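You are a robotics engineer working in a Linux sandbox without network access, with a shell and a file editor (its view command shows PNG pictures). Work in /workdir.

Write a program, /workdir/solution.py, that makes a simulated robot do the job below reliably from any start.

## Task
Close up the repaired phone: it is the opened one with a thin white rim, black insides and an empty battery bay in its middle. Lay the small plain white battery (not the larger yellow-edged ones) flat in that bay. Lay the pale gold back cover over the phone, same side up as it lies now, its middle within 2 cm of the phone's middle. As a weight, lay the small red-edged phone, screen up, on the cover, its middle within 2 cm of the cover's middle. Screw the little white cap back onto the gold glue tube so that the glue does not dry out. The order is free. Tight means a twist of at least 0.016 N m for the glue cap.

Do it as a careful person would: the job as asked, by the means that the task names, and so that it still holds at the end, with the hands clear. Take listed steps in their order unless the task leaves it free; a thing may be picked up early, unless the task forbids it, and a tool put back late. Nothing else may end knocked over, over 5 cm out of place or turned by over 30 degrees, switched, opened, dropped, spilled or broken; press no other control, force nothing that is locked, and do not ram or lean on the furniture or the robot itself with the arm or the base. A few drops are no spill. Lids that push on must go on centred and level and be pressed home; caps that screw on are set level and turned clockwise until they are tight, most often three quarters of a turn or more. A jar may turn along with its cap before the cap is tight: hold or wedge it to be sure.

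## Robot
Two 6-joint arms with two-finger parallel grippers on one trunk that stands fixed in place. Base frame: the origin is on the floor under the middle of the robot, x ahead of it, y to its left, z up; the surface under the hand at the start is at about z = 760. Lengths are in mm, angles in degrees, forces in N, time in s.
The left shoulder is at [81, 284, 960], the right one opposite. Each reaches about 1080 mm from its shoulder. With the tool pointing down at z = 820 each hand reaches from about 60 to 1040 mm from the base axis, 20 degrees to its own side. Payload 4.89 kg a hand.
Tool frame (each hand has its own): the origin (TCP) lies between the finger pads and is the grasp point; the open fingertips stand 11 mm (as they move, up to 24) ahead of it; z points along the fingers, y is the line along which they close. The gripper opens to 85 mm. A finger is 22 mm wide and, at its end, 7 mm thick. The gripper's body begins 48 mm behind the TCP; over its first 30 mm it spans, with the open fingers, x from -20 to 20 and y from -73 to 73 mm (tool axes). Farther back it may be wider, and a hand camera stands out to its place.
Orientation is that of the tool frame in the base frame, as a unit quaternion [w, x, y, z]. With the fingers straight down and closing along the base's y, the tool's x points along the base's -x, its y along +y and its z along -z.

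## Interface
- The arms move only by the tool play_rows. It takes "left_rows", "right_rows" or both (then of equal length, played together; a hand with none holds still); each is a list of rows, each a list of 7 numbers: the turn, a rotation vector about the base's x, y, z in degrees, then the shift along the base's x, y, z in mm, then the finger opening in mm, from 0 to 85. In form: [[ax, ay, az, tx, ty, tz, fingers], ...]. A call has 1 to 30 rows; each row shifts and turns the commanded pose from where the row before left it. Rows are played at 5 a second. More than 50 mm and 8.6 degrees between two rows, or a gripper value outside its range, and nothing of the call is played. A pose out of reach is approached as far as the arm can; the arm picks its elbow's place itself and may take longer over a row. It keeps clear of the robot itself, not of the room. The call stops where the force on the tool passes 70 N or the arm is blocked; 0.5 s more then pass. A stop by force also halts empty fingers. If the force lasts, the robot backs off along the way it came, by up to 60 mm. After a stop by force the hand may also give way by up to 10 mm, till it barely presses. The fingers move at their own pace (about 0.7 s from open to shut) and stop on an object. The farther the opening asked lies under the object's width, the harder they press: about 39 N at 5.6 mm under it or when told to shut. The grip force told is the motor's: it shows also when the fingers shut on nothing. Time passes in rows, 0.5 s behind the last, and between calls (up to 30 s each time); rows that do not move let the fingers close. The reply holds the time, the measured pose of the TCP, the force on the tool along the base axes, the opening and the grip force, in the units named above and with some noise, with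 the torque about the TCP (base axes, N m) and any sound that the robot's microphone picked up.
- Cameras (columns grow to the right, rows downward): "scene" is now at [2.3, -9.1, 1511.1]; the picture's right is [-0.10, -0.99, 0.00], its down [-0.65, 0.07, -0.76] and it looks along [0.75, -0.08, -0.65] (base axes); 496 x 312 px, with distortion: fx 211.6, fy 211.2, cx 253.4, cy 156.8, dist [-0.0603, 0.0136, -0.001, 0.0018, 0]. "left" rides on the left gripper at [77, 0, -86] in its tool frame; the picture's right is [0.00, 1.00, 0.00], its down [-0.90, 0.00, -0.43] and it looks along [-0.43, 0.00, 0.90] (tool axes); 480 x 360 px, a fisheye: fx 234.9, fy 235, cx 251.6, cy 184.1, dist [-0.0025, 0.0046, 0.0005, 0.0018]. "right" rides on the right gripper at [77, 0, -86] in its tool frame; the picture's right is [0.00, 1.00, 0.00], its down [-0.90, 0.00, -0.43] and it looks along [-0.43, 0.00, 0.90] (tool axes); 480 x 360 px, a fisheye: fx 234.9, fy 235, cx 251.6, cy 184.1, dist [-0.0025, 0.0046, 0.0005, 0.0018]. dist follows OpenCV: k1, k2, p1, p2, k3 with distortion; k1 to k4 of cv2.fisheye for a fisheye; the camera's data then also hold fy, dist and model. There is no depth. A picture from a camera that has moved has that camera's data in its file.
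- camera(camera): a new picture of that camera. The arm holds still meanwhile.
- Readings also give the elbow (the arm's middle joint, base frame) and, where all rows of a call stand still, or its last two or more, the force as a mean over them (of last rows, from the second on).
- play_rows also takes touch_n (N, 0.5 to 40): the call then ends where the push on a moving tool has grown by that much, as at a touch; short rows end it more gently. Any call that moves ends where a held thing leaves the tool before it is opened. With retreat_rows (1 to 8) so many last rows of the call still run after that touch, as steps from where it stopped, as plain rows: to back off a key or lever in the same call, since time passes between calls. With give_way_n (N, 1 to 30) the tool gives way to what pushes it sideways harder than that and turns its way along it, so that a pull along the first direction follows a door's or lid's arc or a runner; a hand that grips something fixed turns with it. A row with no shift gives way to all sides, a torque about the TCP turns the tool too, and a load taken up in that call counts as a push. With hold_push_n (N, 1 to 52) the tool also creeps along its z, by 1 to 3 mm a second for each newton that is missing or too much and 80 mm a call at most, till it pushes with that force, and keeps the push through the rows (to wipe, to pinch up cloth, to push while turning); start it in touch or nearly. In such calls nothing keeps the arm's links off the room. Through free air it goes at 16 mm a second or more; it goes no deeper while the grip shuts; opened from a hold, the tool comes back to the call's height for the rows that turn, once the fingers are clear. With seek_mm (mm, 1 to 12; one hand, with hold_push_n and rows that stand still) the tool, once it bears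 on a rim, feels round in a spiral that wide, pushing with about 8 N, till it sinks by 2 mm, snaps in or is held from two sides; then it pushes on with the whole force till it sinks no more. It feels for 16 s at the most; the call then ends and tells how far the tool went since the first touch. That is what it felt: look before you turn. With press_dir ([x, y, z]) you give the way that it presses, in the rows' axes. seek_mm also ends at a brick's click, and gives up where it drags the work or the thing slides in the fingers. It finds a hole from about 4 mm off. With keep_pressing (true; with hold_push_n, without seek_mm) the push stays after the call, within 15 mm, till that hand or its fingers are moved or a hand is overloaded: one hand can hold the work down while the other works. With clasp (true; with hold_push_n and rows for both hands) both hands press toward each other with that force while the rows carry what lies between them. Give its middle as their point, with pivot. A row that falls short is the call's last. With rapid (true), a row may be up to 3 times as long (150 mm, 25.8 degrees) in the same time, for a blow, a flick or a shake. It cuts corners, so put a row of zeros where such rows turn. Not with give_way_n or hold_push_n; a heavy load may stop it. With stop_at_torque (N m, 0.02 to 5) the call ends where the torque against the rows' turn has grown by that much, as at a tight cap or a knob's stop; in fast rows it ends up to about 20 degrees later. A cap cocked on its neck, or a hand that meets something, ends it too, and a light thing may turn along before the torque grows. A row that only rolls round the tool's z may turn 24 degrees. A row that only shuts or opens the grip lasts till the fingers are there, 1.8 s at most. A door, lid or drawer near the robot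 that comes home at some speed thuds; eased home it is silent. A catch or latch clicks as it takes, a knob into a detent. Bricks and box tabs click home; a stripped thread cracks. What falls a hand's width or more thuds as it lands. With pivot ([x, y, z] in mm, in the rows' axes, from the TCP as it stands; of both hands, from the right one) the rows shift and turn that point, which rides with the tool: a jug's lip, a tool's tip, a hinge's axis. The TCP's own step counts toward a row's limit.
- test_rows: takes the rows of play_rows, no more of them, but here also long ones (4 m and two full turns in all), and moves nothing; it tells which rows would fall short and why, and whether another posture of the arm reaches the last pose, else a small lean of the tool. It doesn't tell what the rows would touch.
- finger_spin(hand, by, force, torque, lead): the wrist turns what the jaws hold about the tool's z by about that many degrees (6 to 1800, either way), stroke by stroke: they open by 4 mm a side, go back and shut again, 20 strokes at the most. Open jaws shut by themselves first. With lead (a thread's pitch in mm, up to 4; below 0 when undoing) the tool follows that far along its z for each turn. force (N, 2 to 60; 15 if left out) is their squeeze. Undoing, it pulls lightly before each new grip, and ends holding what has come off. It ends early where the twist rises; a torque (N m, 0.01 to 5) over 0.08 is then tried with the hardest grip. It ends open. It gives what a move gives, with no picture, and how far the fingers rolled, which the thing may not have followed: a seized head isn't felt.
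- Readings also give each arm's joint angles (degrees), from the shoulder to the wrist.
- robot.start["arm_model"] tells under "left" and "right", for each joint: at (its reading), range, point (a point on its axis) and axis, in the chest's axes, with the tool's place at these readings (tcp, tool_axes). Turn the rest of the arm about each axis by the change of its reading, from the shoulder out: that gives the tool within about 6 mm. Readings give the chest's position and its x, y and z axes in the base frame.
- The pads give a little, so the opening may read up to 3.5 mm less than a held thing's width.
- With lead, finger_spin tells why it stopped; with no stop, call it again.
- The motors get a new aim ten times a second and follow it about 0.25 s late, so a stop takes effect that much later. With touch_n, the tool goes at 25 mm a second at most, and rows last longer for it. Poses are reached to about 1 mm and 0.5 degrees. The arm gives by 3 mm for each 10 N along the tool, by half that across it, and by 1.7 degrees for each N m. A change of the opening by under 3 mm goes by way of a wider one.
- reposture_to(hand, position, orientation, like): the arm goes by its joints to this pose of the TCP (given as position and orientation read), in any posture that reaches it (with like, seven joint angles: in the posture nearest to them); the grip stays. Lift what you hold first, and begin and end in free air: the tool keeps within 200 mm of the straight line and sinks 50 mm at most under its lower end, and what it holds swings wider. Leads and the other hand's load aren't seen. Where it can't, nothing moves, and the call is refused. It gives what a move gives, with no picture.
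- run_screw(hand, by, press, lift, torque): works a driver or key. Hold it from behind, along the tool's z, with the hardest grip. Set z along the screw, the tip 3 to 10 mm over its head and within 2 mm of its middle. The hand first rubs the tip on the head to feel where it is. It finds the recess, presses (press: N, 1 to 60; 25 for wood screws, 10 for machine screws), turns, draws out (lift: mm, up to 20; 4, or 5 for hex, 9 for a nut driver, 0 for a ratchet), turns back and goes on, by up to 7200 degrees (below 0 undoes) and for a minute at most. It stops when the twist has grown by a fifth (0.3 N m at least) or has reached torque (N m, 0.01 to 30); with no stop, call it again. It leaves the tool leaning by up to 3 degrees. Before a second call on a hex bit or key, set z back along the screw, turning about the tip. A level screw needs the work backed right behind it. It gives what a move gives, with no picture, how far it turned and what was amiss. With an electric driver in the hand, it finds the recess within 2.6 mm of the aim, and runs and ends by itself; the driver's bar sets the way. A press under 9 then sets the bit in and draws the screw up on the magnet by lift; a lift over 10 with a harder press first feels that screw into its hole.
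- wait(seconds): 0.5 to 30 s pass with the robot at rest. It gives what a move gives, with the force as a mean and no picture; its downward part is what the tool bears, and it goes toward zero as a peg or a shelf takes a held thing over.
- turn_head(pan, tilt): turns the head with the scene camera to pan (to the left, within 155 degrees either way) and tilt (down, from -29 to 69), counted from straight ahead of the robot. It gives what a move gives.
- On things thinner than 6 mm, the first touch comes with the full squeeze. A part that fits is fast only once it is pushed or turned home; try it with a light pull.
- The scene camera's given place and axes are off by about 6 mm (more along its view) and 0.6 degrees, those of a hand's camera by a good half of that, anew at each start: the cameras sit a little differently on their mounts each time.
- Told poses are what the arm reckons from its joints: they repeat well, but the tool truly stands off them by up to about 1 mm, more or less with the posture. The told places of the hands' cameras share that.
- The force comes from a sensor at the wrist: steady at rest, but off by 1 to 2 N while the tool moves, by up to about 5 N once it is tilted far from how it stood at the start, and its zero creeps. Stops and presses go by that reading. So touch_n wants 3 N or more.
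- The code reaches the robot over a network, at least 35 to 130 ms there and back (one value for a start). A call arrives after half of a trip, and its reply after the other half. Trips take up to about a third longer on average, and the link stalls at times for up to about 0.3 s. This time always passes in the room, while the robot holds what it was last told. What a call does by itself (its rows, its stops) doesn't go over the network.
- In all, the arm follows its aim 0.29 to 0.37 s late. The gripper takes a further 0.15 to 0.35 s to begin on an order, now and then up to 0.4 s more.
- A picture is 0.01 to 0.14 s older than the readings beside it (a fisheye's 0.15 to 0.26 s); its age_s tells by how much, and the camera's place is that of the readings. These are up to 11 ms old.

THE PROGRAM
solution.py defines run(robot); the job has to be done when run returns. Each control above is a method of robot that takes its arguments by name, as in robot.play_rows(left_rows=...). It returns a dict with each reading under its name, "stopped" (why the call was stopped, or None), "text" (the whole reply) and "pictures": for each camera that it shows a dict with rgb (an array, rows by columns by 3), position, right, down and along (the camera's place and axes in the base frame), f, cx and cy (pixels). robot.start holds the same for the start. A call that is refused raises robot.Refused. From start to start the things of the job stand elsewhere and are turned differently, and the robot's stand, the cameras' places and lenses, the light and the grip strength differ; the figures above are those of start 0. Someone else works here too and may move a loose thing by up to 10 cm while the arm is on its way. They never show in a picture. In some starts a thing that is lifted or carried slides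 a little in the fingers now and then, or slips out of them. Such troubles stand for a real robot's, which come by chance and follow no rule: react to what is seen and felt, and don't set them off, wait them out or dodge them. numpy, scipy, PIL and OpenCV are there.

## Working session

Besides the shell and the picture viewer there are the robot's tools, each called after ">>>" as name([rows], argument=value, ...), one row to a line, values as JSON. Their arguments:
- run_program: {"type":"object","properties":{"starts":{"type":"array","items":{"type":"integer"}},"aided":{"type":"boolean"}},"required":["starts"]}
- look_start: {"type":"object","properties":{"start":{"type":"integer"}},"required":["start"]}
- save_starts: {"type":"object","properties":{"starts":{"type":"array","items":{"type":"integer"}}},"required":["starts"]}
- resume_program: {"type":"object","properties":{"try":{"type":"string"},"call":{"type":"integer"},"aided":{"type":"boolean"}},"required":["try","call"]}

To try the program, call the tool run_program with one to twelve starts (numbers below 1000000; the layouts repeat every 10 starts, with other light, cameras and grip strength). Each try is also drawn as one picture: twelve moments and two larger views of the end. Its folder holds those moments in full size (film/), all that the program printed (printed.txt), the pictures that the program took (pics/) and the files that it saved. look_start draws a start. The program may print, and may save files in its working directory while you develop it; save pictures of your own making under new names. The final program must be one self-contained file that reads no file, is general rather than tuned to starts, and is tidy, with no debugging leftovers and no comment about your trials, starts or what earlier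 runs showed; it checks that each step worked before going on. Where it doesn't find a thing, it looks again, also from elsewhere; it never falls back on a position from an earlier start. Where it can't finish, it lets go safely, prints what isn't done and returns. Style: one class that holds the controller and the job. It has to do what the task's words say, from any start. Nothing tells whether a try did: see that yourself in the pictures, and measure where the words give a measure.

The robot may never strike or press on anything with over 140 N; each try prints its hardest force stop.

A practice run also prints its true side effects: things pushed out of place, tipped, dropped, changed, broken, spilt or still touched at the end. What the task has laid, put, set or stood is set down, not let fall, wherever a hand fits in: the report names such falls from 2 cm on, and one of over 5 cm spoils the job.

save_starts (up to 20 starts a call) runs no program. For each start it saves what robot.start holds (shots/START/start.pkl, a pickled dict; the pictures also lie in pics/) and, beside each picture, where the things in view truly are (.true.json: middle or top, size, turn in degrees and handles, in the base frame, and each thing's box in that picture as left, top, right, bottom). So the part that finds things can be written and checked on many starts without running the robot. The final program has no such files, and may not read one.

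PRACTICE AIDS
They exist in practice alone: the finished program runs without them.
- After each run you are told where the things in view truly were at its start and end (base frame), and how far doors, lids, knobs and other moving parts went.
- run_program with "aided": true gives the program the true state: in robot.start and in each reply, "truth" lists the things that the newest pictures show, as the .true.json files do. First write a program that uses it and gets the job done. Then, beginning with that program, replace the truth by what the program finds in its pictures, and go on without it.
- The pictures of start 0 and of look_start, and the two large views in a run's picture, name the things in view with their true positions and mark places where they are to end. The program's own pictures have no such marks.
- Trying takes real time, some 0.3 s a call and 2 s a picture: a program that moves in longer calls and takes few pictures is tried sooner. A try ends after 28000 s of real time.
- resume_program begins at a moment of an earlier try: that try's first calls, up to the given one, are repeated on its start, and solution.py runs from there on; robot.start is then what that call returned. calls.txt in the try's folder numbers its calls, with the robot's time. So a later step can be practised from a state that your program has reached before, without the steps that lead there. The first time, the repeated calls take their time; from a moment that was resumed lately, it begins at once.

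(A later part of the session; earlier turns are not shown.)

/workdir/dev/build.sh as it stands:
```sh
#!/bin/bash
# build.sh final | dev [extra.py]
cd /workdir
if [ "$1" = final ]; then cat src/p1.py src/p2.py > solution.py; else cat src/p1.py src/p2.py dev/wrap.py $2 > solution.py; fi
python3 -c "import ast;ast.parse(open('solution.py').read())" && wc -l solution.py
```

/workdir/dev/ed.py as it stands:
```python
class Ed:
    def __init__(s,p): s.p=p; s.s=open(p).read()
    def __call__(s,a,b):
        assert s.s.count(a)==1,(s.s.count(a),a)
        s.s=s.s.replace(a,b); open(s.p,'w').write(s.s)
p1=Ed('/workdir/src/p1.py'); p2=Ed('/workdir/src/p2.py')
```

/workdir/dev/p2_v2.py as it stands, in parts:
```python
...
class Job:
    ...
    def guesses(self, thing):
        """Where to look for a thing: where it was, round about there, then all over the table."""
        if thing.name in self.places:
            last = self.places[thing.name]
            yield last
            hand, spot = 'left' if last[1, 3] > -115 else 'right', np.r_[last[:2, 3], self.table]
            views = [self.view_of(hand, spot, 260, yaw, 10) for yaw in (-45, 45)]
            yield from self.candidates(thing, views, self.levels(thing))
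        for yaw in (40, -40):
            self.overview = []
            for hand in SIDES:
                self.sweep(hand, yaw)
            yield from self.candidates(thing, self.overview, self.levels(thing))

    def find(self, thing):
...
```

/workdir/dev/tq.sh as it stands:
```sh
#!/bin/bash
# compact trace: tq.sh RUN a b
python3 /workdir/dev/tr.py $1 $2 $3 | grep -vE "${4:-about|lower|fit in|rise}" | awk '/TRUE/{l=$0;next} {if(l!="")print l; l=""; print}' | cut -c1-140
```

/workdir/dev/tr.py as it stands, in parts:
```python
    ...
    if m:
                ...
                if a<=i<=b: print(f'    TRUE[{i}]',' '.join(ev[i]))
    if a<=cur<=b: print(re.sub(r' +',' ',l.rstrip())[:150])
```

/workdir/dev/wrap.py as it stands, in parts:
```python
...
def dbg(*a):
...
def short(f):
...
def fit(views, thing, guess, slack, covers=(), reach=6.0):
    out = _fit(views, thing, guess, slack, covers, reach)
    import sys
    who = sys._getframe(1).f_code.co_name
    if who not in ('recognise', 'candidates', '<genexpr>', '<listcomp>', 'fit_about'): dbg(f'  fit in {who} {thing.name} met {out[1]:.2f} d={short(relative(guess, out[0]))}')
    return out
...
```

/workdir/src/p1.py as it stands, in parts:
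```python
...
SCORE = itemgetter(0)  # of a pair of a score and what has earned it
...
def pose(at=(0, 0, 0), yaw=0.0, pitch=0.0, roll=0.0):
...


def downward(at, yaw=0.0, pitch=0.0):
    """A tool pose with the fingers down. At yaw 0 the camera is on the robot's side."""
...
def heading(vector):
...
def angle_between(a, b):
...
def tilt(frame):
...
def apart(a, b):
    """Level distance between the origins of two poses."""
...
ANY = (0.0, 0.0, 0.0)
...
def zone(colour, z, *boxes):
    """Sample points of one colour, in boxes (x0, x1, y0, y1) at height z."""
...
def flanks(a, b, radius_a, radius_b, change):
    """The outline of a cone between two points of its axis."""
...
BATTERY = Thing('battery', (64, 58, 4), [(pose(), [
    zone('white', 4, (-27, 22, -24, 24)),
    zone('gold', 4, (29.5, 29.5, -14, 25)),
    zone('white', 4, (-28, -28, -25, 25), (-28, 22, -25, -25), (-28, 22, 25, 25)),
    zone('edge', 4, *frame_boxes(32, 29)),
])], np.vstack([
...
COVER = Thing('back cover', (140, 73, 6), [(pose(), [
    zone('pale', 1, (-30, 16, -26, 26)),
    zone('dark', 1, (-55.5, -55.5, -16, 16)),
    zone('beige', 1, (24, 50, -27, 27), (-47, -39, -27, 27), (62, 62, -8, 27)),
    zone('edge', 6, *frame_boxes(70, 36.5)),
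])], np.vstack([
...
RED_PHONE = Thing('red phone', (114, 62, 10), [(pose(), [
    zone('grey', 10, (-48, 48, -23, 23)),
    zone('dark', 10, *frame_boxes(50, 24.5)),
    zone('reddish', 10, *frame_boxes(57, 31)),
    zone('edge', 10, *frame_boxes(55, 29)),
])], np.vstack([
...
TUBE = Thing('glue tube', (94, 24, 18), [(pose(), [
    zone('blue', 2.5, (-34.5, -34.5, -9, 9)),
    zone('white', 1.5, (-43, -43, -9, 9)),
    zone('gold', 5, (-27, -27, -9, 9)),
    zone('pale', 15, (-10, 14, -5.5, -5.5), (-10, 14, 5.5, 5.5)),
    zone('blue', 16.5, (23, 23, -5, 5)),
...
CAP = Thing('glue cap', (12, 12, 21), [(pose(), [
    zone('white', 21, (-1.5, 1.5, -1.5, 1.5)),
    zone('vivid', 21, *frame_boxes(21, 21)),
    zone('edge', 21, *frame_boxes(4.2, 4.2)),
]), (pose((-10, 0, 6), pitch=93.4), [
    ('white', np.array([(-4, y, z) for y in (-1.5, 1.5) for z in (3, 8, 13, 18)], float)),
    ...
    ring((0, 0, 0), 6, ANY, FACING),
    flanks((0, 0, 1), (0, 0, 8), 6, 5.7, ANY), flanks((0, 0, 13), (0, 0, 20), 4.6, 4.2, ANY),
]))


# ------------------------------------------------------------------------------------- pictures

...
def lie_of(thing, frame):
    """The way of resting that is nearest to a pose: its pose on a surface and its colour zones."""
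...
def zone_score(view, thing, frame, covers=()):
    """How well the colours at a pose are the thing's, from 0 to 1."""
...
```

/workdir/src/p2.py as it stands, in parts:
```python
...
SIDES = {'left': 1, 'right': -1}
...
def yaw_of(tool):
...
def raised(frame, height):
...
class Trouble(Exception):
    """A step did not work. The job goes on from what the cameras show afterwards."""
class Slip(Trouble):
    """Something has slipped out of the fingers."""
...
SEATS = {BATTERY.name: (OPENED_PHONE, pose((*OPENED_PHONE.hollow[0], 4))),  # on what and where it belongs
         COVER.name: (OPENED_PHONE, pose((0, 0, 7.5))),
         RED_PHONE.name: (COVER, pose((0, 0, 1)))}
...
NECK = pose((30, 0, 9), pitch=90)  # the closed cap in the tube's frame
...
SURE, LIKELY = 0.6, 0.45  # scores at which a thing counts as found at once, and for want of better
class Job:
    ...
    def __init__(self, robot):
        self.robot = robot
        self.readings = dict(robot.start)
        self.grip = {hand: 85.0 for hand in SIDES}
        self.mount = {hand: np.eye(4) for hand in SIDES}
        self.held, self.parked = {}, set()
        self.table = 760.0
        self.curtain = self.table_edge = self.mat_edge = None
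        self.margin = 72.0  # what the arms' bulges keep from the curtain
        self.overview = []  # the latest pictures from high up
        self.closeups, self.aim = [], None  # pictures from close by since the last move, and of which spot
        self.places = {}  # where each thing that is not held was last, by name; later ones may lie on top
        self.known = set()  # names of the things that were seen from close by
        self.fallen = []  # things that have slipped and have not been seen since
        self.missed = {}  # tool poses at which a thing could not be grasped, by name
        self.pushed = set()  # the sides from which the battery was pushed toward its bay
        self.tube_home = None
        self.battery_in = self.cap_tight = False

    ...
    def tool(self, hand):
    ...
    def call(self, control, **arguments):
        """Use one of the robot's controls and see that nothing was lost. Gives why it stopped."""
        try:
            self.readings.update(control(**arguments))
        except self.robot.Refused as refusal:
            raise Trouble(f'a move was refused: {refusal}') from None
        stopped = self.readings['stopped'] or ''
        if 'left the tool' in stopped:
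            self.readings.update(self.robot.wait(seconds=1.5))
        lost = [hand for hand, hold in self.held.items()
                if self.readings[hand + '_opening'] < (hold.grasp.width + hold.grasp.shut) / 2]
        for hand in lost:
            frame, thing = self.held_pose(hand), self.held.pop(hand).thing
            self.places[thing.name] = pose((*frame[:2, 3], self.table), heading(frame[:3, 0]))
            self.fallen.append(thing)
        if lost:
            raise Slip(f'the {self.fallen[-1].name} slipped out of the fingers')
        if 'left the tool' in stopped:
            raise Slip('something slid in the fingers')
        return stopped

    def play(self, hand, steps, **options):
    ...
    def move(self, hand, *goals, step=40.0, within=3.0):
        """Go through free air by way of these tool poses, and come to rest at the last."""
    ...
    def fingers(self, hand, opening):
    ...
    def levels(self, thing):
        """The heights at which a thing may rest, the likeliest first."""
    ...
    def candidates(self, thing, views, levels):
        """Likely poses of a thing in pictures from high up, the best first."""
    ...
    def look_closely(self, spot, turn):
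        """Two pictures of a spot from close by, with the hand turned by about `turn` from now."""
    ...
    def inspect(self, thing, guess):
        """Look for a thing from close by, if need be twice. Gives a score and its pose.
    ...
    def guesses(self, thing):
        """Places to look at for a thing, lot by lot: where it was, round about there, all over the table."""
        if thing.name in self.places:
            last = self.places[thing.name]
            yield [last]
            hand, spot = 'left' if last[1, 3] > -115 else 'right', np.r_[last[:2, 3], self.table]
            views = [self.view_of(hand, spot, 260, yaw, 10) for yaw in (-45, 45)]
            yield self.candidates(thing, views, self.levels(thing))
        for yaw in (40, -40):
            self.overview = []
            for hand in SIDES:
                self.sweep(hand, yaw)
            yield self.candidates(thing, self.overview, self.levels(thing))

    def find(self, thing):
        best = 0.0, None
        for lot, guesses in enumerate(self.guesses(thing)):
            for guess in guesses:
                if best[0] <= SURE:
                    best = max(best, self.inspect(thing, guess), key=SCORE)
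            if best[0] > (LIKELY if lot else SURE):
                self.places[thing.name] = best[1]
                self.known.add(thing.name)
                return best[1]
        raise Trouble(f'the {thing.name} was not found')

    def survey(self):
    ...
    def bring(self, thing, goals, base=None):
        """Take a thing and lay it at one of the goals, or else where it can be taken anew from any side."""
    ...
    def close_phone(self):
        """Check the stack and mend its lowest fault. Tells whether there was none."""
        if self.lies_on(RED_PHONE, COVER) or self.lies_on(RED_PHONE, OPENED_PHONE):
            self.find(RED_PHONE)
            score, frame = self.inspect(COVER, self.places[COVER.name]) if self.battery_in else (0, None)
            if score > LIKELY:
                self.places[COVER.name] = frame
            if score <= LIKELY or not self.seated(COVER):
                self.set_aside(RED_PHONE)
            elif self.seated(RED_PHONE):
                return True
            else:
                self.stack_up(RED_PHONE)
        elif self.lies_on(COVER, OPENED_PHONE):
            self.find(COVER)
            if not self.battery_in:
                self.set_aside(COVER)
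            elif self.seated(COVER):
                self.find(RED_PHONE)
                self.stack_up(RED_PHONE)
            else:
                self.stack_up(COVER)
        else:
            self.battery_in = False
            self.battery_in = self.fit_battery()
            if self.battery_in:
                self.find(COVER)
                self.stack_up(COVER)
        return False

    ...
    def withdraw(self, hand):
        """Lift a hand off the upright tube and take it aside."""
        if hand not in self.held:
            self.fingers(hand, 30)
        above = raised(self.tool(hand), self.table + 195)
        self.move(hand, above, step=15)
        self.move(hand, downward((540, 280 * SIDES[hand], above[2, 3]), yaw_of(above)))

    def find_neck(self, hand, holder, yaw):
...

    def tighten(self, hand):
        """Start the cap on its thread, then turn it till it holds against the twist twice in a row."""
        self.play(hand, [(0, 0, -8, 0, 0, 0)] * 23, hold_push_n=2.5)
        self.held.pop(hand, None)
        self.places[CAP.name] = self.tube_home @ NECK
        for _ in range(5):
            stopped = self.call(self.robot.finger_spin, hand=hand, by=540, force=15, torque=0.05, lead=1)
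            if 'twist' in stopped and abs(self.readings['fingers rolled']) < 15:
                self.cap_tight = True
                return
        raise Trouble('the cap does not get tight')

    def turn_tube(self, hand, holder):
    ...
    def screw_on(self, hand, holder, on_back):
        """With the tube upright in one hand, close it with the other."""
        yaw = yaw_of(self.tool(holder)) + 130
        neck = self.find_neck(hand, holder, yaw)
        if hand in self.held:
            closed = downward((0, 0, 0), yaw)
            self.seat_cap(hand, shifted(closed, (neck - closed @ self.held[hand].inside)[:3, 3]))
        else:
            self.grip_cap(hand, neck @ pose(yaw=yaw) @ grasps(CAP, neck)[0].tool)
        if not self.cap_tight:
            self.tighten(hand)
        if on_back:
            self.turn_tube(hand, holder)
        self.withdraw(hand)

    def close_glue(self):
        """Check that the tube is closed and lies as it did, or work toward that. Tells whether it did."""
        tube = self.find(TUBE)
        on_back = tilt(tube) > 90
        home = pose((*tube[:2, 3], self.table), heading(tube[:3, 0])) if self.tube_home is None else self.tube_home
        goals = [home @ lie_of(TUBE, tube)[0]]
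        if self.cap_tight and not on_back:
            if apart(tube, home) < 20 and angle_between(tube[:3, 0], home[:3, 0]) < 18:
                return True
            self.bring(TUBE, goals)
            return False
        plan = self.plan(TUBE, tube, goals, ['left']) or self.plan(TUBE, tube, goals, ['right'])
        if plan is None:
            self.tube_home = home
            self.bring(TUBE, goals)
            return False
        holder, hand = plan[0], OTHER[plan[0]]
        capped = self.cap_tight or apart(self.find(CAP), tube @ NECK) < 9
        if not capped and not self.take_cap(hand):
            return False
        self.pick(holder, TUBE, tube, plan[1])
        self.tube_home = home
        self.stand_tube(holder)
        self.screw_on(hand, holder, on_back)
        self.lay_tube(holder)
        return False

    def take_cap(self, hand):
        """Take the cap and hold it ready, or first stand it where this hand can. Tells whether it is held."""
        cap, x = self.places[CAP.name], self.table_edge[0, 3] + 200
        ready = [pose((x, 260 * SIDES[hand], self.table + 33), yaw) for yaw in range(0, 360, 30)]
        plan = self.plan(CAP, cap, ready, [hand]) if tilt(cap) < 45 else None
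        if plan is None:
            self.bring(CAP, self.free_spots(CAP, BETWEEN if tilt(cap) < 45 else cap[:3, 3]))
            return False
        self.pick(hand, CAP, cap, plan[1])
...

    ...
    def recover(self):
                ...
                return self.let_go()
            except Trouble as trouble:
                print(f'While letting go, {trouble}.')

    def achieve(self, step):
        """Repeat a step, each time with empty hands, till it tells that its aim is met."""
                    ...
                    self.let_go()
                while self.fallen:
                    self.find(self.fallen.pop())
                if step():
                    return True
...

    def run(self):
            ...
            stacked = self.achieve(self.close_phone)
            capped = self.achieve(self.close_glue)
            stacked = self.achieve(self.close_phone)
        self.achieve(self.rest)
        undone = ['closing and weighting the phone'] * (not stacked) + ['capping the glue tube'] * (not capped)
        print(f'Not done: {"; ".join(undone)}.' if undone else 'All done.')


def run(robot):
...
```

>>> resume_program(try="016_start27", call=161, aided=true)

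```text
start 27: the program ran to its end; ended at 391 s after 9 calls; force stops 0; side effects: glue tube was pushed out of place; glue tube is still touched; picture: runs/018_start27/film.png
truly, at the start (base frame, mm): spare battery middle [589.0, 187.0, 762.0], turned -32.0 degrees; battery bay top [855.0, 176.0, 776.0], turned -90.0 degrees; back cover middle [563.0, 45.0, 763.0], turned -90.0 degrees; opened phone middle [874.0, 177.0, 776.0], turned -90.0 degrees; phone middle [602.0, -47.0, 765.0], turned -90.0 degrees; glue tube middle [719.0, -53.0, 769.0], turned -45.0 degrees; glue cap middle [720.0, -180.0, 771.0], turned -90.0 degrees; wallet flap middle [939.0, -255.0, 773.0], turned to 0.0 degrees (shut 178.0, open 0.0); screw dish middle [715.0, -525.0, 767.0], turned -90.0 degrees; bit wallet middle [945.0, -152.0, 778.0], turned -93.0 degrees; speaker module middle [811.0, 177.0, 778.0], turned -90.0 degrees; screwdriver middle [849.0, 275.0, 775.0], turned -155.0 degrees; opening strip middle [879.0, 19.0, 772.0], turned -85.0 degrees; temperature dial middle [813.0, -628.0, 790.0], turned to 0.0 degrees (shut 0.0, open 120.0); board cover middle [918.0, 177.0, 778.0], turned -90.0 degrees; tweezer leg middle [889.0, 67.0, 776.0], turned to -0.0 degrees (shut 0.0, open 3.0)
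truly, at the end (base frame, mm): spare battery middle [857.0, 176.0, 778.0], turned -89.0 degrees; battery bay top [855.0, 176.0, 776.0], turned -90.0 degrees; back cover middle [874.0, 175.0, 783.0], turned -90.0 degrees; opened phone middle [874.0, 177.0, 776.0], turned -90.0 degrees; phone middle [874.0, 175.0, 786.0], turned -89.0 degrees; glue tube middle [576.0, 38.0, 850.0], turned 138.0 degrees; glue cap middle [575.0, 37.0, 891.0], turned -159.0 degrees; speaker module middle [811.0, 177.0, 778.0], turned -90.0 degrees; opening strip middle [879.0, 19.0, 772.0], turned -85.0 degrees; screwdriver middle [849.0, 275.0, 775.0], turned -155.0 degrees; board cover middle [918.0, 177.0, 778.0], turned -90.0 degrees; dust brush middle [952.0, 38.0, 775.0], turned -82.0 degrees; bit wallet middle [945.0, -152.0, 778.0], turned -93.0 degrees; nylon spudger middle [980.0, 209.0, 774.0], turned -126.0 degrees; case opener middle [986.0, 193.0, 776.0], turned -127.0 degrees
truly, parts that move: wallet flap turns from 178 (shut) to 0 (open) degrees: 0 at the start, 0 to 0 on the way, 0 at the end; temperature dial turns from 0 (shut) to 120 (open) degrees: 0 at the start, 0 to 0 on the way, 0 at the end; tweezer leg turns from 0 (shut) to 3 (open) degrees: -0 at the start, -0 to -0 on the way, -0 at the end
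hold z 936.5 R 9.5 T 0.0   [('tube', 138.0, 0, 898.0), ('cap', 66.0, 3, 925.0)]
tilt z 935.4 R 9.5 T -0.04   [('tube', 138.0, 0, 898.0), ('cap', 66.0, 12, 926.0)]
low z 916.3 R 9.2 T -0.02  stopped in row 19 (right  [('tube', 138.0, 1, 898.0), ('cap', 66.0, 6, 906.0)]
turn z 915.4 R 9.2 T 0.02   [('tube', 138.0, 4, 898.0), ('cap', -116.0, 4, 904.0)]
open z 914.3 R 19.6 T 0.01   [('tube', 138.0, 4, 898.0), ('cap', -116.0, 4, 904.0)]
spin z 914.8 R 16.3 T 0.0 404.0 the twist at the wrist ro [('tube', 138.0, 2, 897.0), ('cap', -159.0, 2, 902.0)]
spin z 914.8 R 15.6 T 0.01 1.0 the twist at the wrist ro [('tube', 138.0, 2, 897.0), ('cap', -159.0, 2, 902.0)]
spin z 915.0 R 15.6 T 0.0 0.0 the twist at the wrist ro [('tube', 138.0, 2, 897.0), ('cap', -159.0, 2, 902.0)]
calls 10 t 330.5 cpu 0
```

```bash
cd /workdir && sed -i "s/if who not in ('recognise', /if who not in ('loose', 'flat', 'is_capped', 'recognise', /" dev/wrap.py && sed -i "s/    if a<=cur<=b: print/    if a<=cur<=b and 'fit in loose' not in l and 'fit in flat' not in l: print/" dev/tr.py
cat > dev/e3.py <<'E'
from ed import *
p1('''    flanks((0, 0, 1), (0, 0, 8), 6, 5.7, ANY), flanks((0, 0, 13), (0, 0, 20), 4.6, 4.2, ANY),
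]))
''','''    flanks((0, 0, 1), (0, 0, 8), 6, 5.7, ANY), flanks((0, 0, 13), (0, 0, 20), 4.6, 4.2, ANY),
]))

CAP_ON_TUBE = CAP._replace(lies=[(pose(), [zone('pale', z, (-2.5, 2.5, -2.5, 2.5)) for z in (3, 11, 19)])])
''')
p2('''        self.fallen = []  # things that have slipped and have not been seen since
''','''        self.fallen = []  # parts of the phone that have slipped and have not been seen since
''')
p2('''            self.fallen.append(thing)
        if lost:
            raise Slip(f'the {self.fallen[-1].name} slipped out of the fingers')
''','''            if thing.name in SEATS:
                self.fallen.append(thing)
        if lost:
            raise Slip(f'the {thing.name} slipped out of the fingers')
''')
p2('''        """Places to look at for a thing, lot by lot: where it was, round about there, all over the table."""
        if thing.name in self.places:
            last = self.places[thing.name]
            yield [last]
''','''        """Places to look at for a thing: where it was, then round about there, then all over the table."""
        if thing.name in self.places:
            last = self.places[thing.name]
            yield last
''')
p2('''            yield self.candidates(thing, views, self.levels(thing))
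''','''            yield from self.candidates(thing, views, self.levels(thing))
''')
p2('''            yield self.candidates(thing, self.overview, self.levels(thing))
''','''            yield from self.candidates(thing, self.overview, self.levels(thing))
''')
p2('''        best = 0.0, None
        for lot, guesses in enumerate(self.guesses(thing)):
            for guess in guesses:
                if best[0] <= SURE:
                    best = max(best, self.inspect(thing, guess), key=SCORE)
            if best[0] > (LIKELY if lot else SURE):
                self.places[thing.name] = best[1]
                self.known.add(thing.name)
                return best[1]
        raise Trouble(f'the {thing.name} was not found')
''','''        score, frame = 0.0, None
        for guess in self.guesses(thing):
            score, frame = max((score, frame), self.inspect(thing, guess), key=SCORE)
            if score > SURE:
                break
        if score < LIKELY:
            raise Trouble(f'the {thing.name} was not found')
        self.places[thing.name] = frame
        self.known.add(thing.name)
        return frame
''')
p2('''        """Check the stack and mend its lowest fault. Tells whether there was none."""
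''','''        """Check the stack and mend its lowest fault. Tells whether there was none."""
        while self.fallen:
            self.find(self.fallen.pop())
''')
p2('''                while self.fallen:
                    self.find(self.fallen.pop())
                if step():''','''                if step():''')
p2('''        above = raised(self.tool(hand), self.table + 195)
        self.move(hand, above, step=15)
        self.move(hand, downward((540, 280 * SIDES[hand], above[2, 3]), yaw_of(above)))
''','''        self.move(hand, raised(self.tool(hand), self.table + 195), step=15)
        self.move(hand, downward((540, 280 * SIDES[hand], self.tool(hand)[2, 3]), 90))
''')
p2('''    def tighten(self, hand):
        """Start the cap on its thread, then turn it till it holds against the twist twice in a row."""
        self.play(hand, [(0, 0, -8, 0, 0, 0)] * 23, hold_push_n=2.5)
        self.held.pop(hand, None)
        self.places[CAP.name] = self.tube_home @ NECK
        for _ in range(5):
            stopped = self.call(self.robot.finger_spin, hand=hand, by=540, force=15, torque=0.05, lead=1)
            if 'twist' in stopped and abs(self.readings['fingers rolled']) < 15:
                self.cap_tight = True
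                return
        raise Trouble('the cap does not get tight')
''','''    def tighten(self, hand, holder):
        """Start the cap on its thread, then turn it till it stands still against the twist twice in a row.

        The tube is held much harder than the cap, so that it cannot turn along.
        """
        self.fingers(holder, 12)
        self.play(hand, [(0, 0, -8, 0, 0, 0)] * 23, hold_push_n=2.5)
        self.held.pop(hand, None)
        self.places.pop(CAP.name, None)
        stands = 0
        for _ in range(8):
            stopped = self.call(self.robot.finger_spin, hand=hand, by=540, force=10, torque=0.03, lead=1)
            stands = stands + 1 if 'twist' in stopped and abs(self.readings['fingers rolled']) < 15 else 0
            if stands == 2:
                self.cap_tight = True
                return
        raise Trouble('the cap does not get tight')
''')
p2("            self.tighten(hand)\n","            self.tighten(hand, holder)\n")
p2('''    def close_glue(self):
        """Check that the tube is closed and lies as it did, or work toward that. Tells whether it did."""
        tube = self.find(TUBE)
        on_back = tilt(tube) > 90
''','''    def is_capped(self, tube):
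        """Whether the cap is seen on the neck of the lying tube."""
        views = self.look_closely(np.r_[tube[:2, 3], self.table], 0)
        cap, met = fit(views, CAP, tube @ NECK, (2, 2, 1, 3, 3, 3), reach=3.0)
        return met * np.mean([zone_score(view, CAP_ON_TUBE, cap) for view in views]) > 0.3

    def close_glue(self):
        """Check that the tube is closed and lies as it did, or work toward that. Tells whether it did."""
        tube = self.find(TUBE)
        on_back, capped = tilt(tube) > 90, self.is_capped(tube)
        self.cap_tight &= capped
''')
p2('''        capped = self.cap_tight or apart(self.find(CAP), tube @ NECK) < 9
''','')
p2('''        cap, x = self.places[CAP.name], self.table_edge[0, 3] + 200
''','''        cap, x = self.find(CAP), self.table_edge[0, 3] + 200
''')
E
cd dev && python3 e3.py && cd .. && grep -n "def close_glue" -A32 src/p2.py
```

```text
839:    def close_glue(self):
840-        """Check that the tube is closed and lies as it did, or work toward that. Tells whether it did."""
841-        tube = self.find(TUBE)
842-        on_back, capped = tilt(tube) > 90, self.is_capped(tube)
843-        self.cap_tight &= capped
844-        home = pose((*tube[:2, 3], self.table), heading(tube[:3, 0])) if self.tube_home is None else self.tube_home
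845-        goals = [home @ lie_of(TUBE, tube)[0]]
846-        if self.cap_tight and not on_back:
847-            if apart(tube, home) < 20 and angle_between(tube[:3, 0], home[:3, 0]) < 18:
848-                return True
849-            self.bring(TUBE, goals)
850-            return False
851-        plan = self.plan(TUBE, tube, goals, ['left']) or self.plan(TUBE, tube, goals, ['right'])
852-        if plan is None:
853-            self.tube_home = home
854-            self.bring(TUBE, goals)
855-            return False
856-        holder, hand = plan[0], OTHER[plan[0]]
857-        if not capped and not self.take_cap(hand):
858-            return False
859-        self.pick(holder, TUBE, tube, plan[1])
860-        self.tube_home = home
861-        self.stand_tube(holder)
862-        self.screw_on(hand, holder, on_back)
863-        self.lay_tube(holder)
864-        return False
865-
866-    def take_cap(self, hand):
867-        """Take the cap and hold it ready, or first stand it where this hand can. Tells whether it is held."""
868-        cap, x = self.find(CAP), self.table_edge[0, 3] + 200
869-        ready = [pose((x, 260 * SIDES[hand], self.table + 33), yaw) for yaw in range(0, 360, 30)]
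870-        plan = self.plan(CAP, cap, ready, [hand]) if tilt(cap) < 45 else None
871-        if plan is None:
```

```bash
cd /workdir && cat > dev/e4.py <<'E'
from ed import *
p2('''    def close_glue(self):
''','''    def return_tube(self):
        """Check that the tube lies where it was taken from, or bring it there. Tells whether it did."""
        tube, home = self.find(TUBE), self.tube_home
        if home is None or (apart(tube, home) < 20 and angle_between(tube[:3, 0], home[:3, 0]) < 18):
            return True
        self.bring(TUBE, [home @ lie_of(TUBE, tube)[0]])
        return False

    def close_glue(self):
''')
p2('''        home = pose((*tube[:2, 3], self.table), heading(tube[:3, 0])) if self.tube_home is None else self.tube_home
        goals = [home @ lie_of(TUBE, tube)[0]]
        if self.cap_tight and not on_back:
            if apart(tube, home) < 20 and angle_between(tube[:3, 0], home[:3, 0]) < 18:
                return True
            self.bring(TUBE, goals)
            return False
''','''        if self.cap_tight and not on_back:
            return self.return_tube()
        home = self.tube_home
        if home is None:
            home = pose((*tube[:2, 3], self.table), heading(tube[:3, 0]))
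        goals = [home @ lie_of(TUBE, tube)[0]]
''')
p2('''            capped = self.achieve(self.close_glue)
''','''            capped = self.achieve(self.close_glue)
            if not capped:
                self.achieve(self.return_tube)
''')
p2('''            except Trouble as trouble:
                print(f'{str(trouble).capitalize()}.')
''','''            except (Trouble, ValueError) as trouble:  # the latter from a fit that has nothing to go by
                print(f'{str(trouble).capitalize()}.')
''')
E
cd dev && python3 e4.py && cd .. && cat > dev/faults.py <<'E'
def SETUP(job):
    rng = np.random.default_rng(int(np.asarray(job.robot.start['pictures']['scene']['rgb'], np.int64).sum()))
    left = {BATTERY.name: 2, COVER.name: 1, RED_PHONE.name: 1}
    set_down, screw_on = job.set_down, job.screw_on
    def bad_set_down(hand, goal):
        name = job.held[hand].thing.name
        if left.get(name) and goal[2, 3] > job.table + 10:
            left[name] -= 1
            a = rng.uniform(0, 2 * np.pi)
            r, yaw = {BATTERY.name: (rng.uniform(3, 24), rng.choice([0, 1]) * rng.uniform(-22, 22)), COVER.name: (rng.uniform(12, 22), rng.uniform(-20, 20)), RED_PHONE.name: (rng.uniform(12, 22), rng.uniform(-15, 15))}[name]
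            off = pose((r * np.cos(a), r * np.sin(a), 2), yaw)
            print('FAULT', name, short(off)[:4]); dbg('FAULT', name, short(off)[:4])
            goal = goal @ off
        set_down(hand, goal)
    turned = []
    def bad_screw_on(hand, holder, on_back):
        if not turned:
            on_back = True
        screw_on(hand, holder, on_back)
        turned.append(1)
    job.set_down, job.screw_on = bad_set_down, bad_screw_on
    job.run()
E
dev/build.sh dev dev/faults.py
```

```text
1616 solution.py
```

>>> run_program(starts=[0,1,2,4], aided=true)

```text
start 0: the program ran to its end; ended at 924 s after 658 calls; force stops 0; side effects: glue tube was pushed out of place; glue tube/cap is still touched; picture: runs/019_start0/film.png
truly, at the start (base frame, mm): spare battery middle [585.0, 361.0, 762.0], turned 72.0 degrees; battery bay top [855.0, 226.0, 776.0], turned -90.0 degrees; back cover middle [721.0, 244.0, 763.0], turned -90.0 degrees; opened phone middle [874.0, 227.0, 776.0], turned -90.0 degrees; phone middle [545.0, -22.0, 765.0], turned -90.0 degrees; glue tube middle [719.0, -3.0, 769.0], turned -45.0 degrees; glue cap middle [720.0, -130.0, 771.0], turned -90.0 degrees; screwdriver middle [849.0, 325.0, 775.0], turned -155.0 degrees; speaker module middle [811.0, 227.0, 778.0], turned -90.0 degrees; board cover middle [918.0, 227.0, 778.0], turned -90.0 degrees; backless phone middle [978.0, 401.0, 783.0], turned -87.0 degrees; long phone frame middle [977.0, 399.0, 775.0], turned -85.0 degrees; nylon spudger middle [979.0, 356.0, 774.0], turned -87.0 degrees; screw dish middle [715.0, -475.0, 767.0], turned -90.0 degrees; pry stick middle [989.0, 332.0, 773.0], turned -94.0 degrees; pry lever middle [993.0,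 318.0, 774.0], turned -97.0 degrees
truly, at the end (base frame, mm): battery bay top [855.0, 226.0, 776.0], turned -90.0 degrees; back cover middle [874.0, 226.0, 783.0], turned -90.0 degrees; opened phone middle [874.0, 227.0, 776.0], turned -90.0 degrees; phone middle [874.0, 227.0, 786.0], turned -90.0 degrees; glue tube middle [663.0, -55.0, 883.0], turned 131.0 degrees; glue cap middle [694.0, -29.0, 877.0], turned -41.0 degrees; star bit middle [913.0, -119.0, 776.0], turned -93.0 degrees; flat bit middle [913.0, -127.0, 776.0], turned -93.0 degrees; cross bit middle [914.0, -134.0, 776.0], turned -93.0 degrees; star bit middle [912.0, -142.0, 776.0], turned -93.0 degrees; bit wallet middle [945.0, -102.0, 778.0], turned -93.0 degrees; flat bit middle [956.0, -132.0, 776.0], turned -93.0 degrees; cross bit middle [956.0, -139.0, 776.0], turned -93.0 degrees; star bit middle [957.0, -147.0, 776.0], turned -93.0 degrees; wallet flap middle [939.0, -205.0, 773.0], turned to 0.0 degrees (shut 178.0, open 0.0); SIM pin middle [968.0, -165.0, 775.0], turned -93.0 degrees
truly, parts that move: tweezer leg turns from 0 (shut) to 3 (open) degrees: -0 at the start, -0 to -0 on the way, -0 at the end; swivel cap turns from 0 (shut) to 360 (open) degrees: 0 at the start, 0 to 0 on the way, 0 at the end; temperature dial turns from 0 (shut) to 120 (open) degrees: 0 at the start, 0 to 0 on the way, 0 at the end; warming plate switch turns from -12 (shut) to 12 (open) degrees: -12 at the start, -12 to -12 on the way, -12 at the end; wallet flap turns from 178 (shut) to 0 (open) degrees: 0 at the start, 0 to 0 on the way, 0 at the end; power key slides from 0 (shut) to 1 (open) mm: -0 at the start, -0 to -0 on the way, -0 at the end; clamp jaw turns from 0 (shut) to 20 (open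) degrees: -0.2 at the start, -0.2 to -0.2 on the way, -0.2 at the end
ts pose.
While letting go, the right hand cannot get to its pose.
While letting go, the right hand cannot get to its pose.
The right hand cannot get to its pose.
While letting go, the right hand cannot get to its pose.
While letting go, the right hand cannot get to its pose.
While letting go, the right hand cannot get to its pose.
While letting go, the right hand cannot get to its pose.
While letting go, the right hand cannot get to its pose.
While letting go, the right hand cannot get to its pose.
The right hand cannot get to its pose.
While letting go, the right hand cannot get to its pose.
While letting go, the right hand cannot get to its pose.
While letting go, the right hand cannot get to its pose.
While letting go, the right hand cannot get to its pose.
While letting go, the right hand cannot get to its pose.
While letting go, the right hand cannot get to its pose.
The right hand cannot get to its pose.
While letting go, the right hand cannot get to its pose.
While letting go, the right hand cannot get to its pose.
While letting go, the right hand cannot get to its pose.
While letting go, the right hand cannot get to its pose.
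While letting go, the right hand cannot get to its pose.
While letting go, the right hand cannot get to its pose.
The right hand cannot get to its pose.
While letting go, the right hand cannot get to its pose.
While letting go, the right hand cannot get to its pose.
While letting go, the right hand cannot get to its pose.
While letting go, the right hand cannot get to its pose.
While letting go, the right hand cannot get to its pose.
While letting go, the right hand cannot get to its pose.
The right hand cannot get to its pose.
While letting go, the right hand cannot get to its pose.
While letting go, the right hand cannot get to its pose.
While letting go, the right hand cannot get to its pose.
While letting go, the right hand cannot get to its pose.
While letting go, the right hand cannot get to its pose.
While letting go, the right hand cannot get to its pose.
The right hand cannot get to its pose.
While letting go, the right hand cannot get to its pose.
While letting go, the right hand cannot get to its pose.
While letting go, the right hand cannot get to its pose.
While letting go, the right hand cannot get to its pose.
While letting go, the right hand cannot get to its pose.
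While letting go, the right hand cannot get to its pose.
Not done: closing and weighting the phone; capping the glue tube.
calls 659 t 923.5 cpu 42

start 1: the program ran to its end; ended at 767 s after 361 calls; force stops 0; side effects: none; picture: runs/019_start1/film.png
truly, at the start (base frame, mm): spare battery middle [600.0, 332.0, 762.0], turned 108.0 degrees; battery bay top [855.0, 126.0, 776.0], turned -90.0 degrees; back cover middle [493.0, 68.0, 763.0], turned -90.0 degrees; opened phone middle [874.0, 127.0, 776.0], turned -90.0 degrees; phone middle [586.0, -61.0, 765.0], turned -90.0 degrees; glue tube middle [719.0, -103.0, 769.0], turned -45.0 degrees; glue cap middle [720.0, -230.0, 771.0], turned -90.0 degrees; speaker module middle [811.0, 127.0, 778.0], turned -90.0 degrees; screwdriver middle [849.0, 225.0, 775.0], turned -155.0 degrees; opening strip middle [879.0, -31.0, 772.0], turned -85.0 degrees; bit wallet middle [945.0, -202.0, 778.0], turned -93.0 degrees; wallet flap middle [939.0, -305.0, 773.0], turned to 0.0 degrees (shut 178.0, open 0.0)
truly, at the end (base frame, mm): battery bay top [855.0, 126.0, 776.0], turned -90.0 degrees; back cover middle [872.0, 126.0, 783.0], turned -91.0 degrees; opened phone middle [874.0, 127.0, 776.0], turned -90.0 degrees; phone middle [873.0, 127.0, 786.0], turned -90.0 degrees; glue tube middle [721.0, -102.0, 769.0], turned -45.0 degrees; screw dish middle [715.0, -575.0, 767.0], turned -90.0 degrees; swivel cap middle [824.0, 279.0, 775.0], turned to 0.0 degrees (shut 0.0, open 360.0); screwdriver middle [849.0, 225.0, 775.0], turned -155.0 degrees
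truly, parts that move: wallet flap turns from 178 (shut) to 0 (open) degrees: 0 at the start, 0 to 0 on the way, 0 at the end; swivel cap turns from 0 (shut) to 360 (open) degrees: 0 at the start, 0 to 0 on the way, 0 at the end; tweezer leg turns from 0 (shut) to 3 (open) degrees: -0 at the start, -0 to -0 on the way, -0 at the end; clamp jaw turns from 0 (shut) to 20 (open) degrees: -0.2 at the start, -0.2 to -0.2 on the way, -0.2 at the end; power key slides from 0 (shut) to 1 (open) mm: -0 at the start, -0 to -0 on the way, -0 at the end; temperature dial turns from 0 (shut) to 120 (open) degrees: 0 at the start, 0 to 0 on the way, 0 at the end
FAULT battery [-7.7 -2.2  2.  -8.1]
FAULT back cover [-11.6   4.6   2.   13. ]
FAULT red phone [-11.9   4.3   2.   10.4]
The glue tube slipped out of the fingers.
The glue tube slipped out of the fingers.
Something slid in the fingers.
All done.
calls 362 t 767.0 cpu 46

start 2: the program ran to its end; ended at 507 s after 201 calls; force stops 0; side effects: none; picture: runs/019_start2/film.png
truly, at the start (base frame, mm): spare battery middle [516.0, 179.0, 762.0], turned 9.0 degrees; battery bay top [905.0, 126.0, 776.0], turned -90.0 degrees; back cover middle [654.0, 228.0, 763.0], turned -90.0 degrees; opened phone middle [924.0, 127.0, 776.0], turned -90.0 degrees; phone middle [515.0, -4.0, 765.0], turned -90.0 degrees; glue tube middle [769.0, -103.0, 769.0], turned -45.0 degrees; glue cap middle [770.0, -230.0, 771.0], turned -90.0 degrees; screwdriver middle [899.0, 225.0, 775.0], turned -155.0 degrees; speaker module middle [861.0, 127.0, 778.0], turned -90.0 degrees; backless phone middle [1028.0, 300.0, 783.0], turned -87.0 degrees; long phone frame middle [1027.0, 299.0, 775.0], turned -85.0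 degrees; board cover middle [968.0, 127.0, 778.0], turned -90.0 degrees; nylon spudger middle [1029.0, 256.0, 774.0], turned -87.0 degrees; opening strip middle [929.0, -31.0, 772.0], turned -85.0 degrees; screw dish middle [765.0, -575.0, 767.0], turned -90.0 degrees; pry stick middle [1039.0, 232.0, 773.0], turned -94.0 degrees
truly, at the end (base frame, mm): spare battery middle [930.0, 121.0, 781.0], turned -82.0 degrees; battery bay top [905.0, 126.0, 776.0], turned -90.0 degrees; back cover middle [654.0, 228.0, 763.0], turned -90.0 degrees; opened phone middle [924.0, 127.0, 776.0], turned -90.0 degrees; phone middle [515.0, -4.0, 765.0], turned -90.0 degrees; glue tube middle [770.0, -99.0, 769.0], turned -45.0 degrees; screw dish middle [765.0, -575.0, 767.0], turned -90.0 degrees
truly, parts that move: tweezer leg turns from 0 (shut) to 3 (open) degrees: -0 at the start, -0 to -0 on the way, -0 at the end; swivel cap turns from 0 (shut) to 360 (open) degrees: 0 at the start, 0 to 0 on the way, 0 at the end; wallet flap turns from 178 (shut) to 0 (open) degrees: 0 at the start, 0 to 0 on the way, 0 at the end; power key slides from 0 (shut) to 1 (open) mm: -0 at the start, -0 to -0 on the way, -0 at the end
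FAULT battery [23.  -4.8  2.   7.9]
The battery bay is out of reach.
The battery bay is out of reach.
The battery bay is out of reach.
The battery bay is out of reach.
The battery bay is out of reach.
The battery bay is out of reach.
The battery bay is out of reach.
The battery bay is out of reach.
The battery bay is out of reach.
The battery bay is out of reach.
Not done: closing and weighting the phone.
calls 202 t 507.3 cpu 41

start 4: the program ran to its end; ended at 948 s after 463 calls; force stops 0; side effects: none; picture: runs/019_start4/film.png
truly, at the start (base frame, mm): spare battery middle [614.0, 154.0, 762.0], turned 70.0 degrees; battery bay top [805.0, 126.0, 776.0], turned -90.0 degrees; back cover middle [427.0, 101.0, 763.0], turned -90.0 degrees; opened phone middle [824.0, 127.0, 776.0], turned -90.0 degrees; phone middle [615.0, 62.0, 765.0], turned -90.0 degrees; glue tube middle [669.0, -103.0, 769.0], turned -45.0 degrees; glue cap middle [670.0, -230.0, 771.0], turned -90.0 degrees; wallet flap middle [889.0, -305.0, 773.0], turned to 0.0 degrees (shut 178.0, open 0.0); bit wallet middle [895.0, -202.0, 778.0], turned -93.0 degrees; speaker module middle [761.0, 127.0, 778.0], turned -90.0 degrees; screwdriver middle [799.0, 225.0, 775.0], turned -155.0 degrees; opening strip middle [829.0, -31.0, 772.0], turned -85.0 degrees; tweezer leg middle [839.0, 17.0, 776.0], turned to -0.0 degrees (shut 0.0, open 3.0); tweezers middle [848.0, 18.0, 772.0], turned -106.0 degrees; screw dish middle [665.0, -575.0, 767.0], turned -90.0 degrees; pointed spudger middle [880.0, -3.0, 775.0], turned -81.0 degrees
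truly, at the end (base frame, mm): battery bay top [805.0, 124.0, 776.0], turned -90.0 degrees; back cover middle [823.0, 125.0, 784.0], turned -91.0 degrees; opened phone middle [824.0, 126.0, 776.0], turned -90.0 degrees; phone middle [821.0, 126.0, 788.0], turned -91.0 degrees; glue tube middle [671.0, -103.0, 769.0], turned -45.0 degrees; screw dish middle [665.0, -575.0, 767.0], turned -90.0 degrees; swivel cap middle [774.0, 278.0, 775.0], turned to -0.0 degrees (shut 0.0, open 360.0); screwdriver middle [799.0, 224.0, 775.0], turned -155.0 degrees; temperature dial middle [763.0, -678.0, 790.0], turned to 0.0 degrees (shut 0.0, open 120.0); glue cap middle [700.0, -74.0, 769.0], turned -45.0 degrees
truly, parts that move: wallet flap turns from 178 (shut) to 0 (open) degrees: 0 at the start, 0 to 0 on the way, 0 at the end; tweezer leg turns from 0 (shut) to 3 (open) degrees: -0 at the start, -0 to -0 on the way, -0 at the end; swivel cap turns from 0 (shut) to 360 (open) degrees: 0 at the start, -0.1 to 0 on the way, -0 at the end; temperature dial turns from 0 (shut) to 120 (open) degrees: 0 at the start, 0 to 0 on the way, 0 at the end; power key slides from 0 (shut) to 1 (open) mm: -0 at the start, -0 to -0 on the way, -0 at the end
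FAULT battery [17.7  0.7  2.   0. ]
FAULT back cover [ -3.  -19.5   2.   -6.9]
The back cover slipped out of the fingers.
FAULT red phone [-9.6 -8.8  2.  10.3]
The glue cap slipped out of the fingers.
The glue cap slipped out of the fingers.
The glue tube slipped out of the fingers.
The glue tube is not where it was.
The glue tube slipped out of the fingers.
All done.
calls 464 t 948.2 cpu 50
```

```bash
cd /workdir && echo S0; dev/tq.sh 019_start0 40 330 | head -90 | cut -c1-130
```

```text
S0
[42] table felt 759.5
 calibrate [ 2.9 2.4 3.1 -0.3 0. -0.4] 759.5 432
[46] table felt 759.6
 calibrate [-4.2 0.1 -0.5 0.1 0.2 -0.1] 759.6 331
[46] survey opened phone[874. 229.1 771.5 0.3] battery[585.6 360.4 759.5 162.3] back cover[719.8 244.9 759.6 0.3] red phone[545. -
 recognise opened phone 0.80 [873.9 228. 771.2 0.4 0. 0. ]
 recognise battery 0.99 [586.8 360.5 759.4 162.4 0. 0. ]
[64] picked battery left [ -0. 0. 19.5 180. 0. 180. ] open 58.0 F 38.3 tool [584.7 361.2 779.3 -17.4 -0.2 179.7]
FAULT battery [16.5 -7.8 2. 0. ]
    TRUE[71] bat[873,218 z778-784 y-90 t1]
[72] set down goal [871. 219.5 777.1 0.4 0. 0. ]
 recognise opened phone 0.81 [874.2 228. 771.1 0.4 0. 0. ]
 recognise battery 0.97 [871.4 218.6 778. 0.7 0. 0. ]
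    TRUE[84] bat[858,219 z775-784 y-90 t4]
[85] pushed [ 0. 34. 14.1 -8.3]
 recognise opened phone 0.79 [873.3 227.7 771.4 0.5 0. 0. ]
 recognise battery 0.95 [855.6 218.4 775.6 0.3 -0.2 -2.5]
    TRUE[94] bat[858,223 z775-780 y-90 t0]
[97] pushed [270. 32. 5.2 1. ]
 recognise opened phone 0.61 [873.9 228. 771.2 0.4 0. 0. ]
 recognise battery 0.64 [854.7 224.1 775.2 1.1 0. 0. ]
 recognise back cover 0.93 [721. 244.8 759.5 0.3 0. 0. ]
[111] picked back cover left [ -0. 0. 16. 180. 0. 180.] open 72.8 F 38.3 tool [ 721. 244.4 776. -179.9 -0.2 -179.8]
FAULT back cover [ 8.8 13.5 2. -16.6]
    TRUE[118] bat[858,223 z775-780 y-90 t0] cov[882,241 z779-786 y-107 t0]
[119] set down goal [882.8 241.8 780.7 -16.4 0. 0. ]
 recognise back cover 0.61 [882.3 241.5 778.6 -16.6 0. 0. ]
    TRUE[131] cov[882,241 z779-786 y-107 t1]
[131] picked back cover left [ -0. 0. 16. 180. 0. 180.] open 72.8 F 37.9 tool [ 882.4 241.6 796.6 163.4 0. -179.7]
    TRUE[138] cov[874,227 z779-786 y-90 t0]
[139] set down goal [873.9 227.9 778.7 0.2 0. 0. ]
 recognise back cover 0.65 [874.3 227.5 778.4 0.2 0. 0. ]
 recognise red phone 0.79 [545.6 -21.3 759.5 0.3 0. 0. ]
    TRUE[158] red[545,-22 z760-771 y-90 t0]
[158] picked red phone left [ -4. 0. 20.2 180. 0. 180. ] open 61.9 F 38.2 tool [ 541. -21.4 779.8 -179.5 0.3 179.8]
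FAULT red phone [ 0.7 -21. 2. 9.3]
    TRUE[163] bat[858,223 z775-780 y-90 t0] cov[874,227 z779-786 y-90 t0] red[875,207 z781-799 y-81 t5]
[164] set down goal [875.5 207. 781.3 9.6 0. 0. ]
 recognise red phone 0.71 [875.4 207.1 782.4 9.2 1. -7. ]
 recognise back cover 0.55 [874.5 227.8 778.5 0.3 0. 0. ]
    TRUE[174] bat[858,223 z776-780 y-90 t0] cov[874,227 z779-787 y-90 t0] red[875,207 z781-799 y-81 t5]
[174] picked red phone left [ -4. 0. 20.2 180. 0. 180. ] open 62.4 F 38.1 tool [ 871.5 209. 805.8 -170.7 -1.4 -172.9]
    TRUE[179] cov[874,226 z779-786 y-90 t1] red[874,227 z780-792 y-90 t1]
[180] set down goal [874.5 228.4 779.5 0.4 0. 0. ]
 recognise red phone 0.78 [874.7 228. 779.1 0.7 0. 0. ]
 recognise back cover 0.53 [874.5 228.5 778.4 0.3 0. 0. ]
 recognise glue tube 0.66 [719.3 -1.9 759.4 45.2 0. 0. ]
 recognise glue cap 0.98 [ 720.1 -128.9 762.2 0. -0.1 0. ]
    TRUE[203] cap[720,-130 z761-783 y-90 t3]
[203] picked glue cap right [ -0. 0. 31. 180. 0. 180.] open 10.0 F 24.1 tool [ 719. -128.7 791.6 180. -0.1 -179.8]
    TRUE[212] tub[719,-3 z760-779 y-45 t90]
[212] picked glue tube left [ 10. -0. 24.3 -0. 0. 180. ] open 22.3 F 23.7 tool [ 726. 4.5 784. 45.3 0.1 -179.9]
    TRUE[221] tub[578,38 z803-897 y139 t0] cap[537,37 z904-926 y90 t3]
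[221] neck [577.7 39.4 877.7]
    TRUE[228] tub[578,38 z803-896 y139 t0] cap[578,38 z880-901 y-88 t0]
 [228] t=454.2 finger_spin: the twist at the wrist rose to the torque asked for 354.0
    TRUE[229] cap[578,38 z880-901 y-89 t0]
 [229] t=466.6 finger_spin: the twist at the wrist rose to the torque asked for 1.0
    TRUE[230] cap[578,38 z880-901 y-88 t0]
 [230] t=478.3 finger_spin: the twist at the wrist rose to the torque asked for 1.0
```

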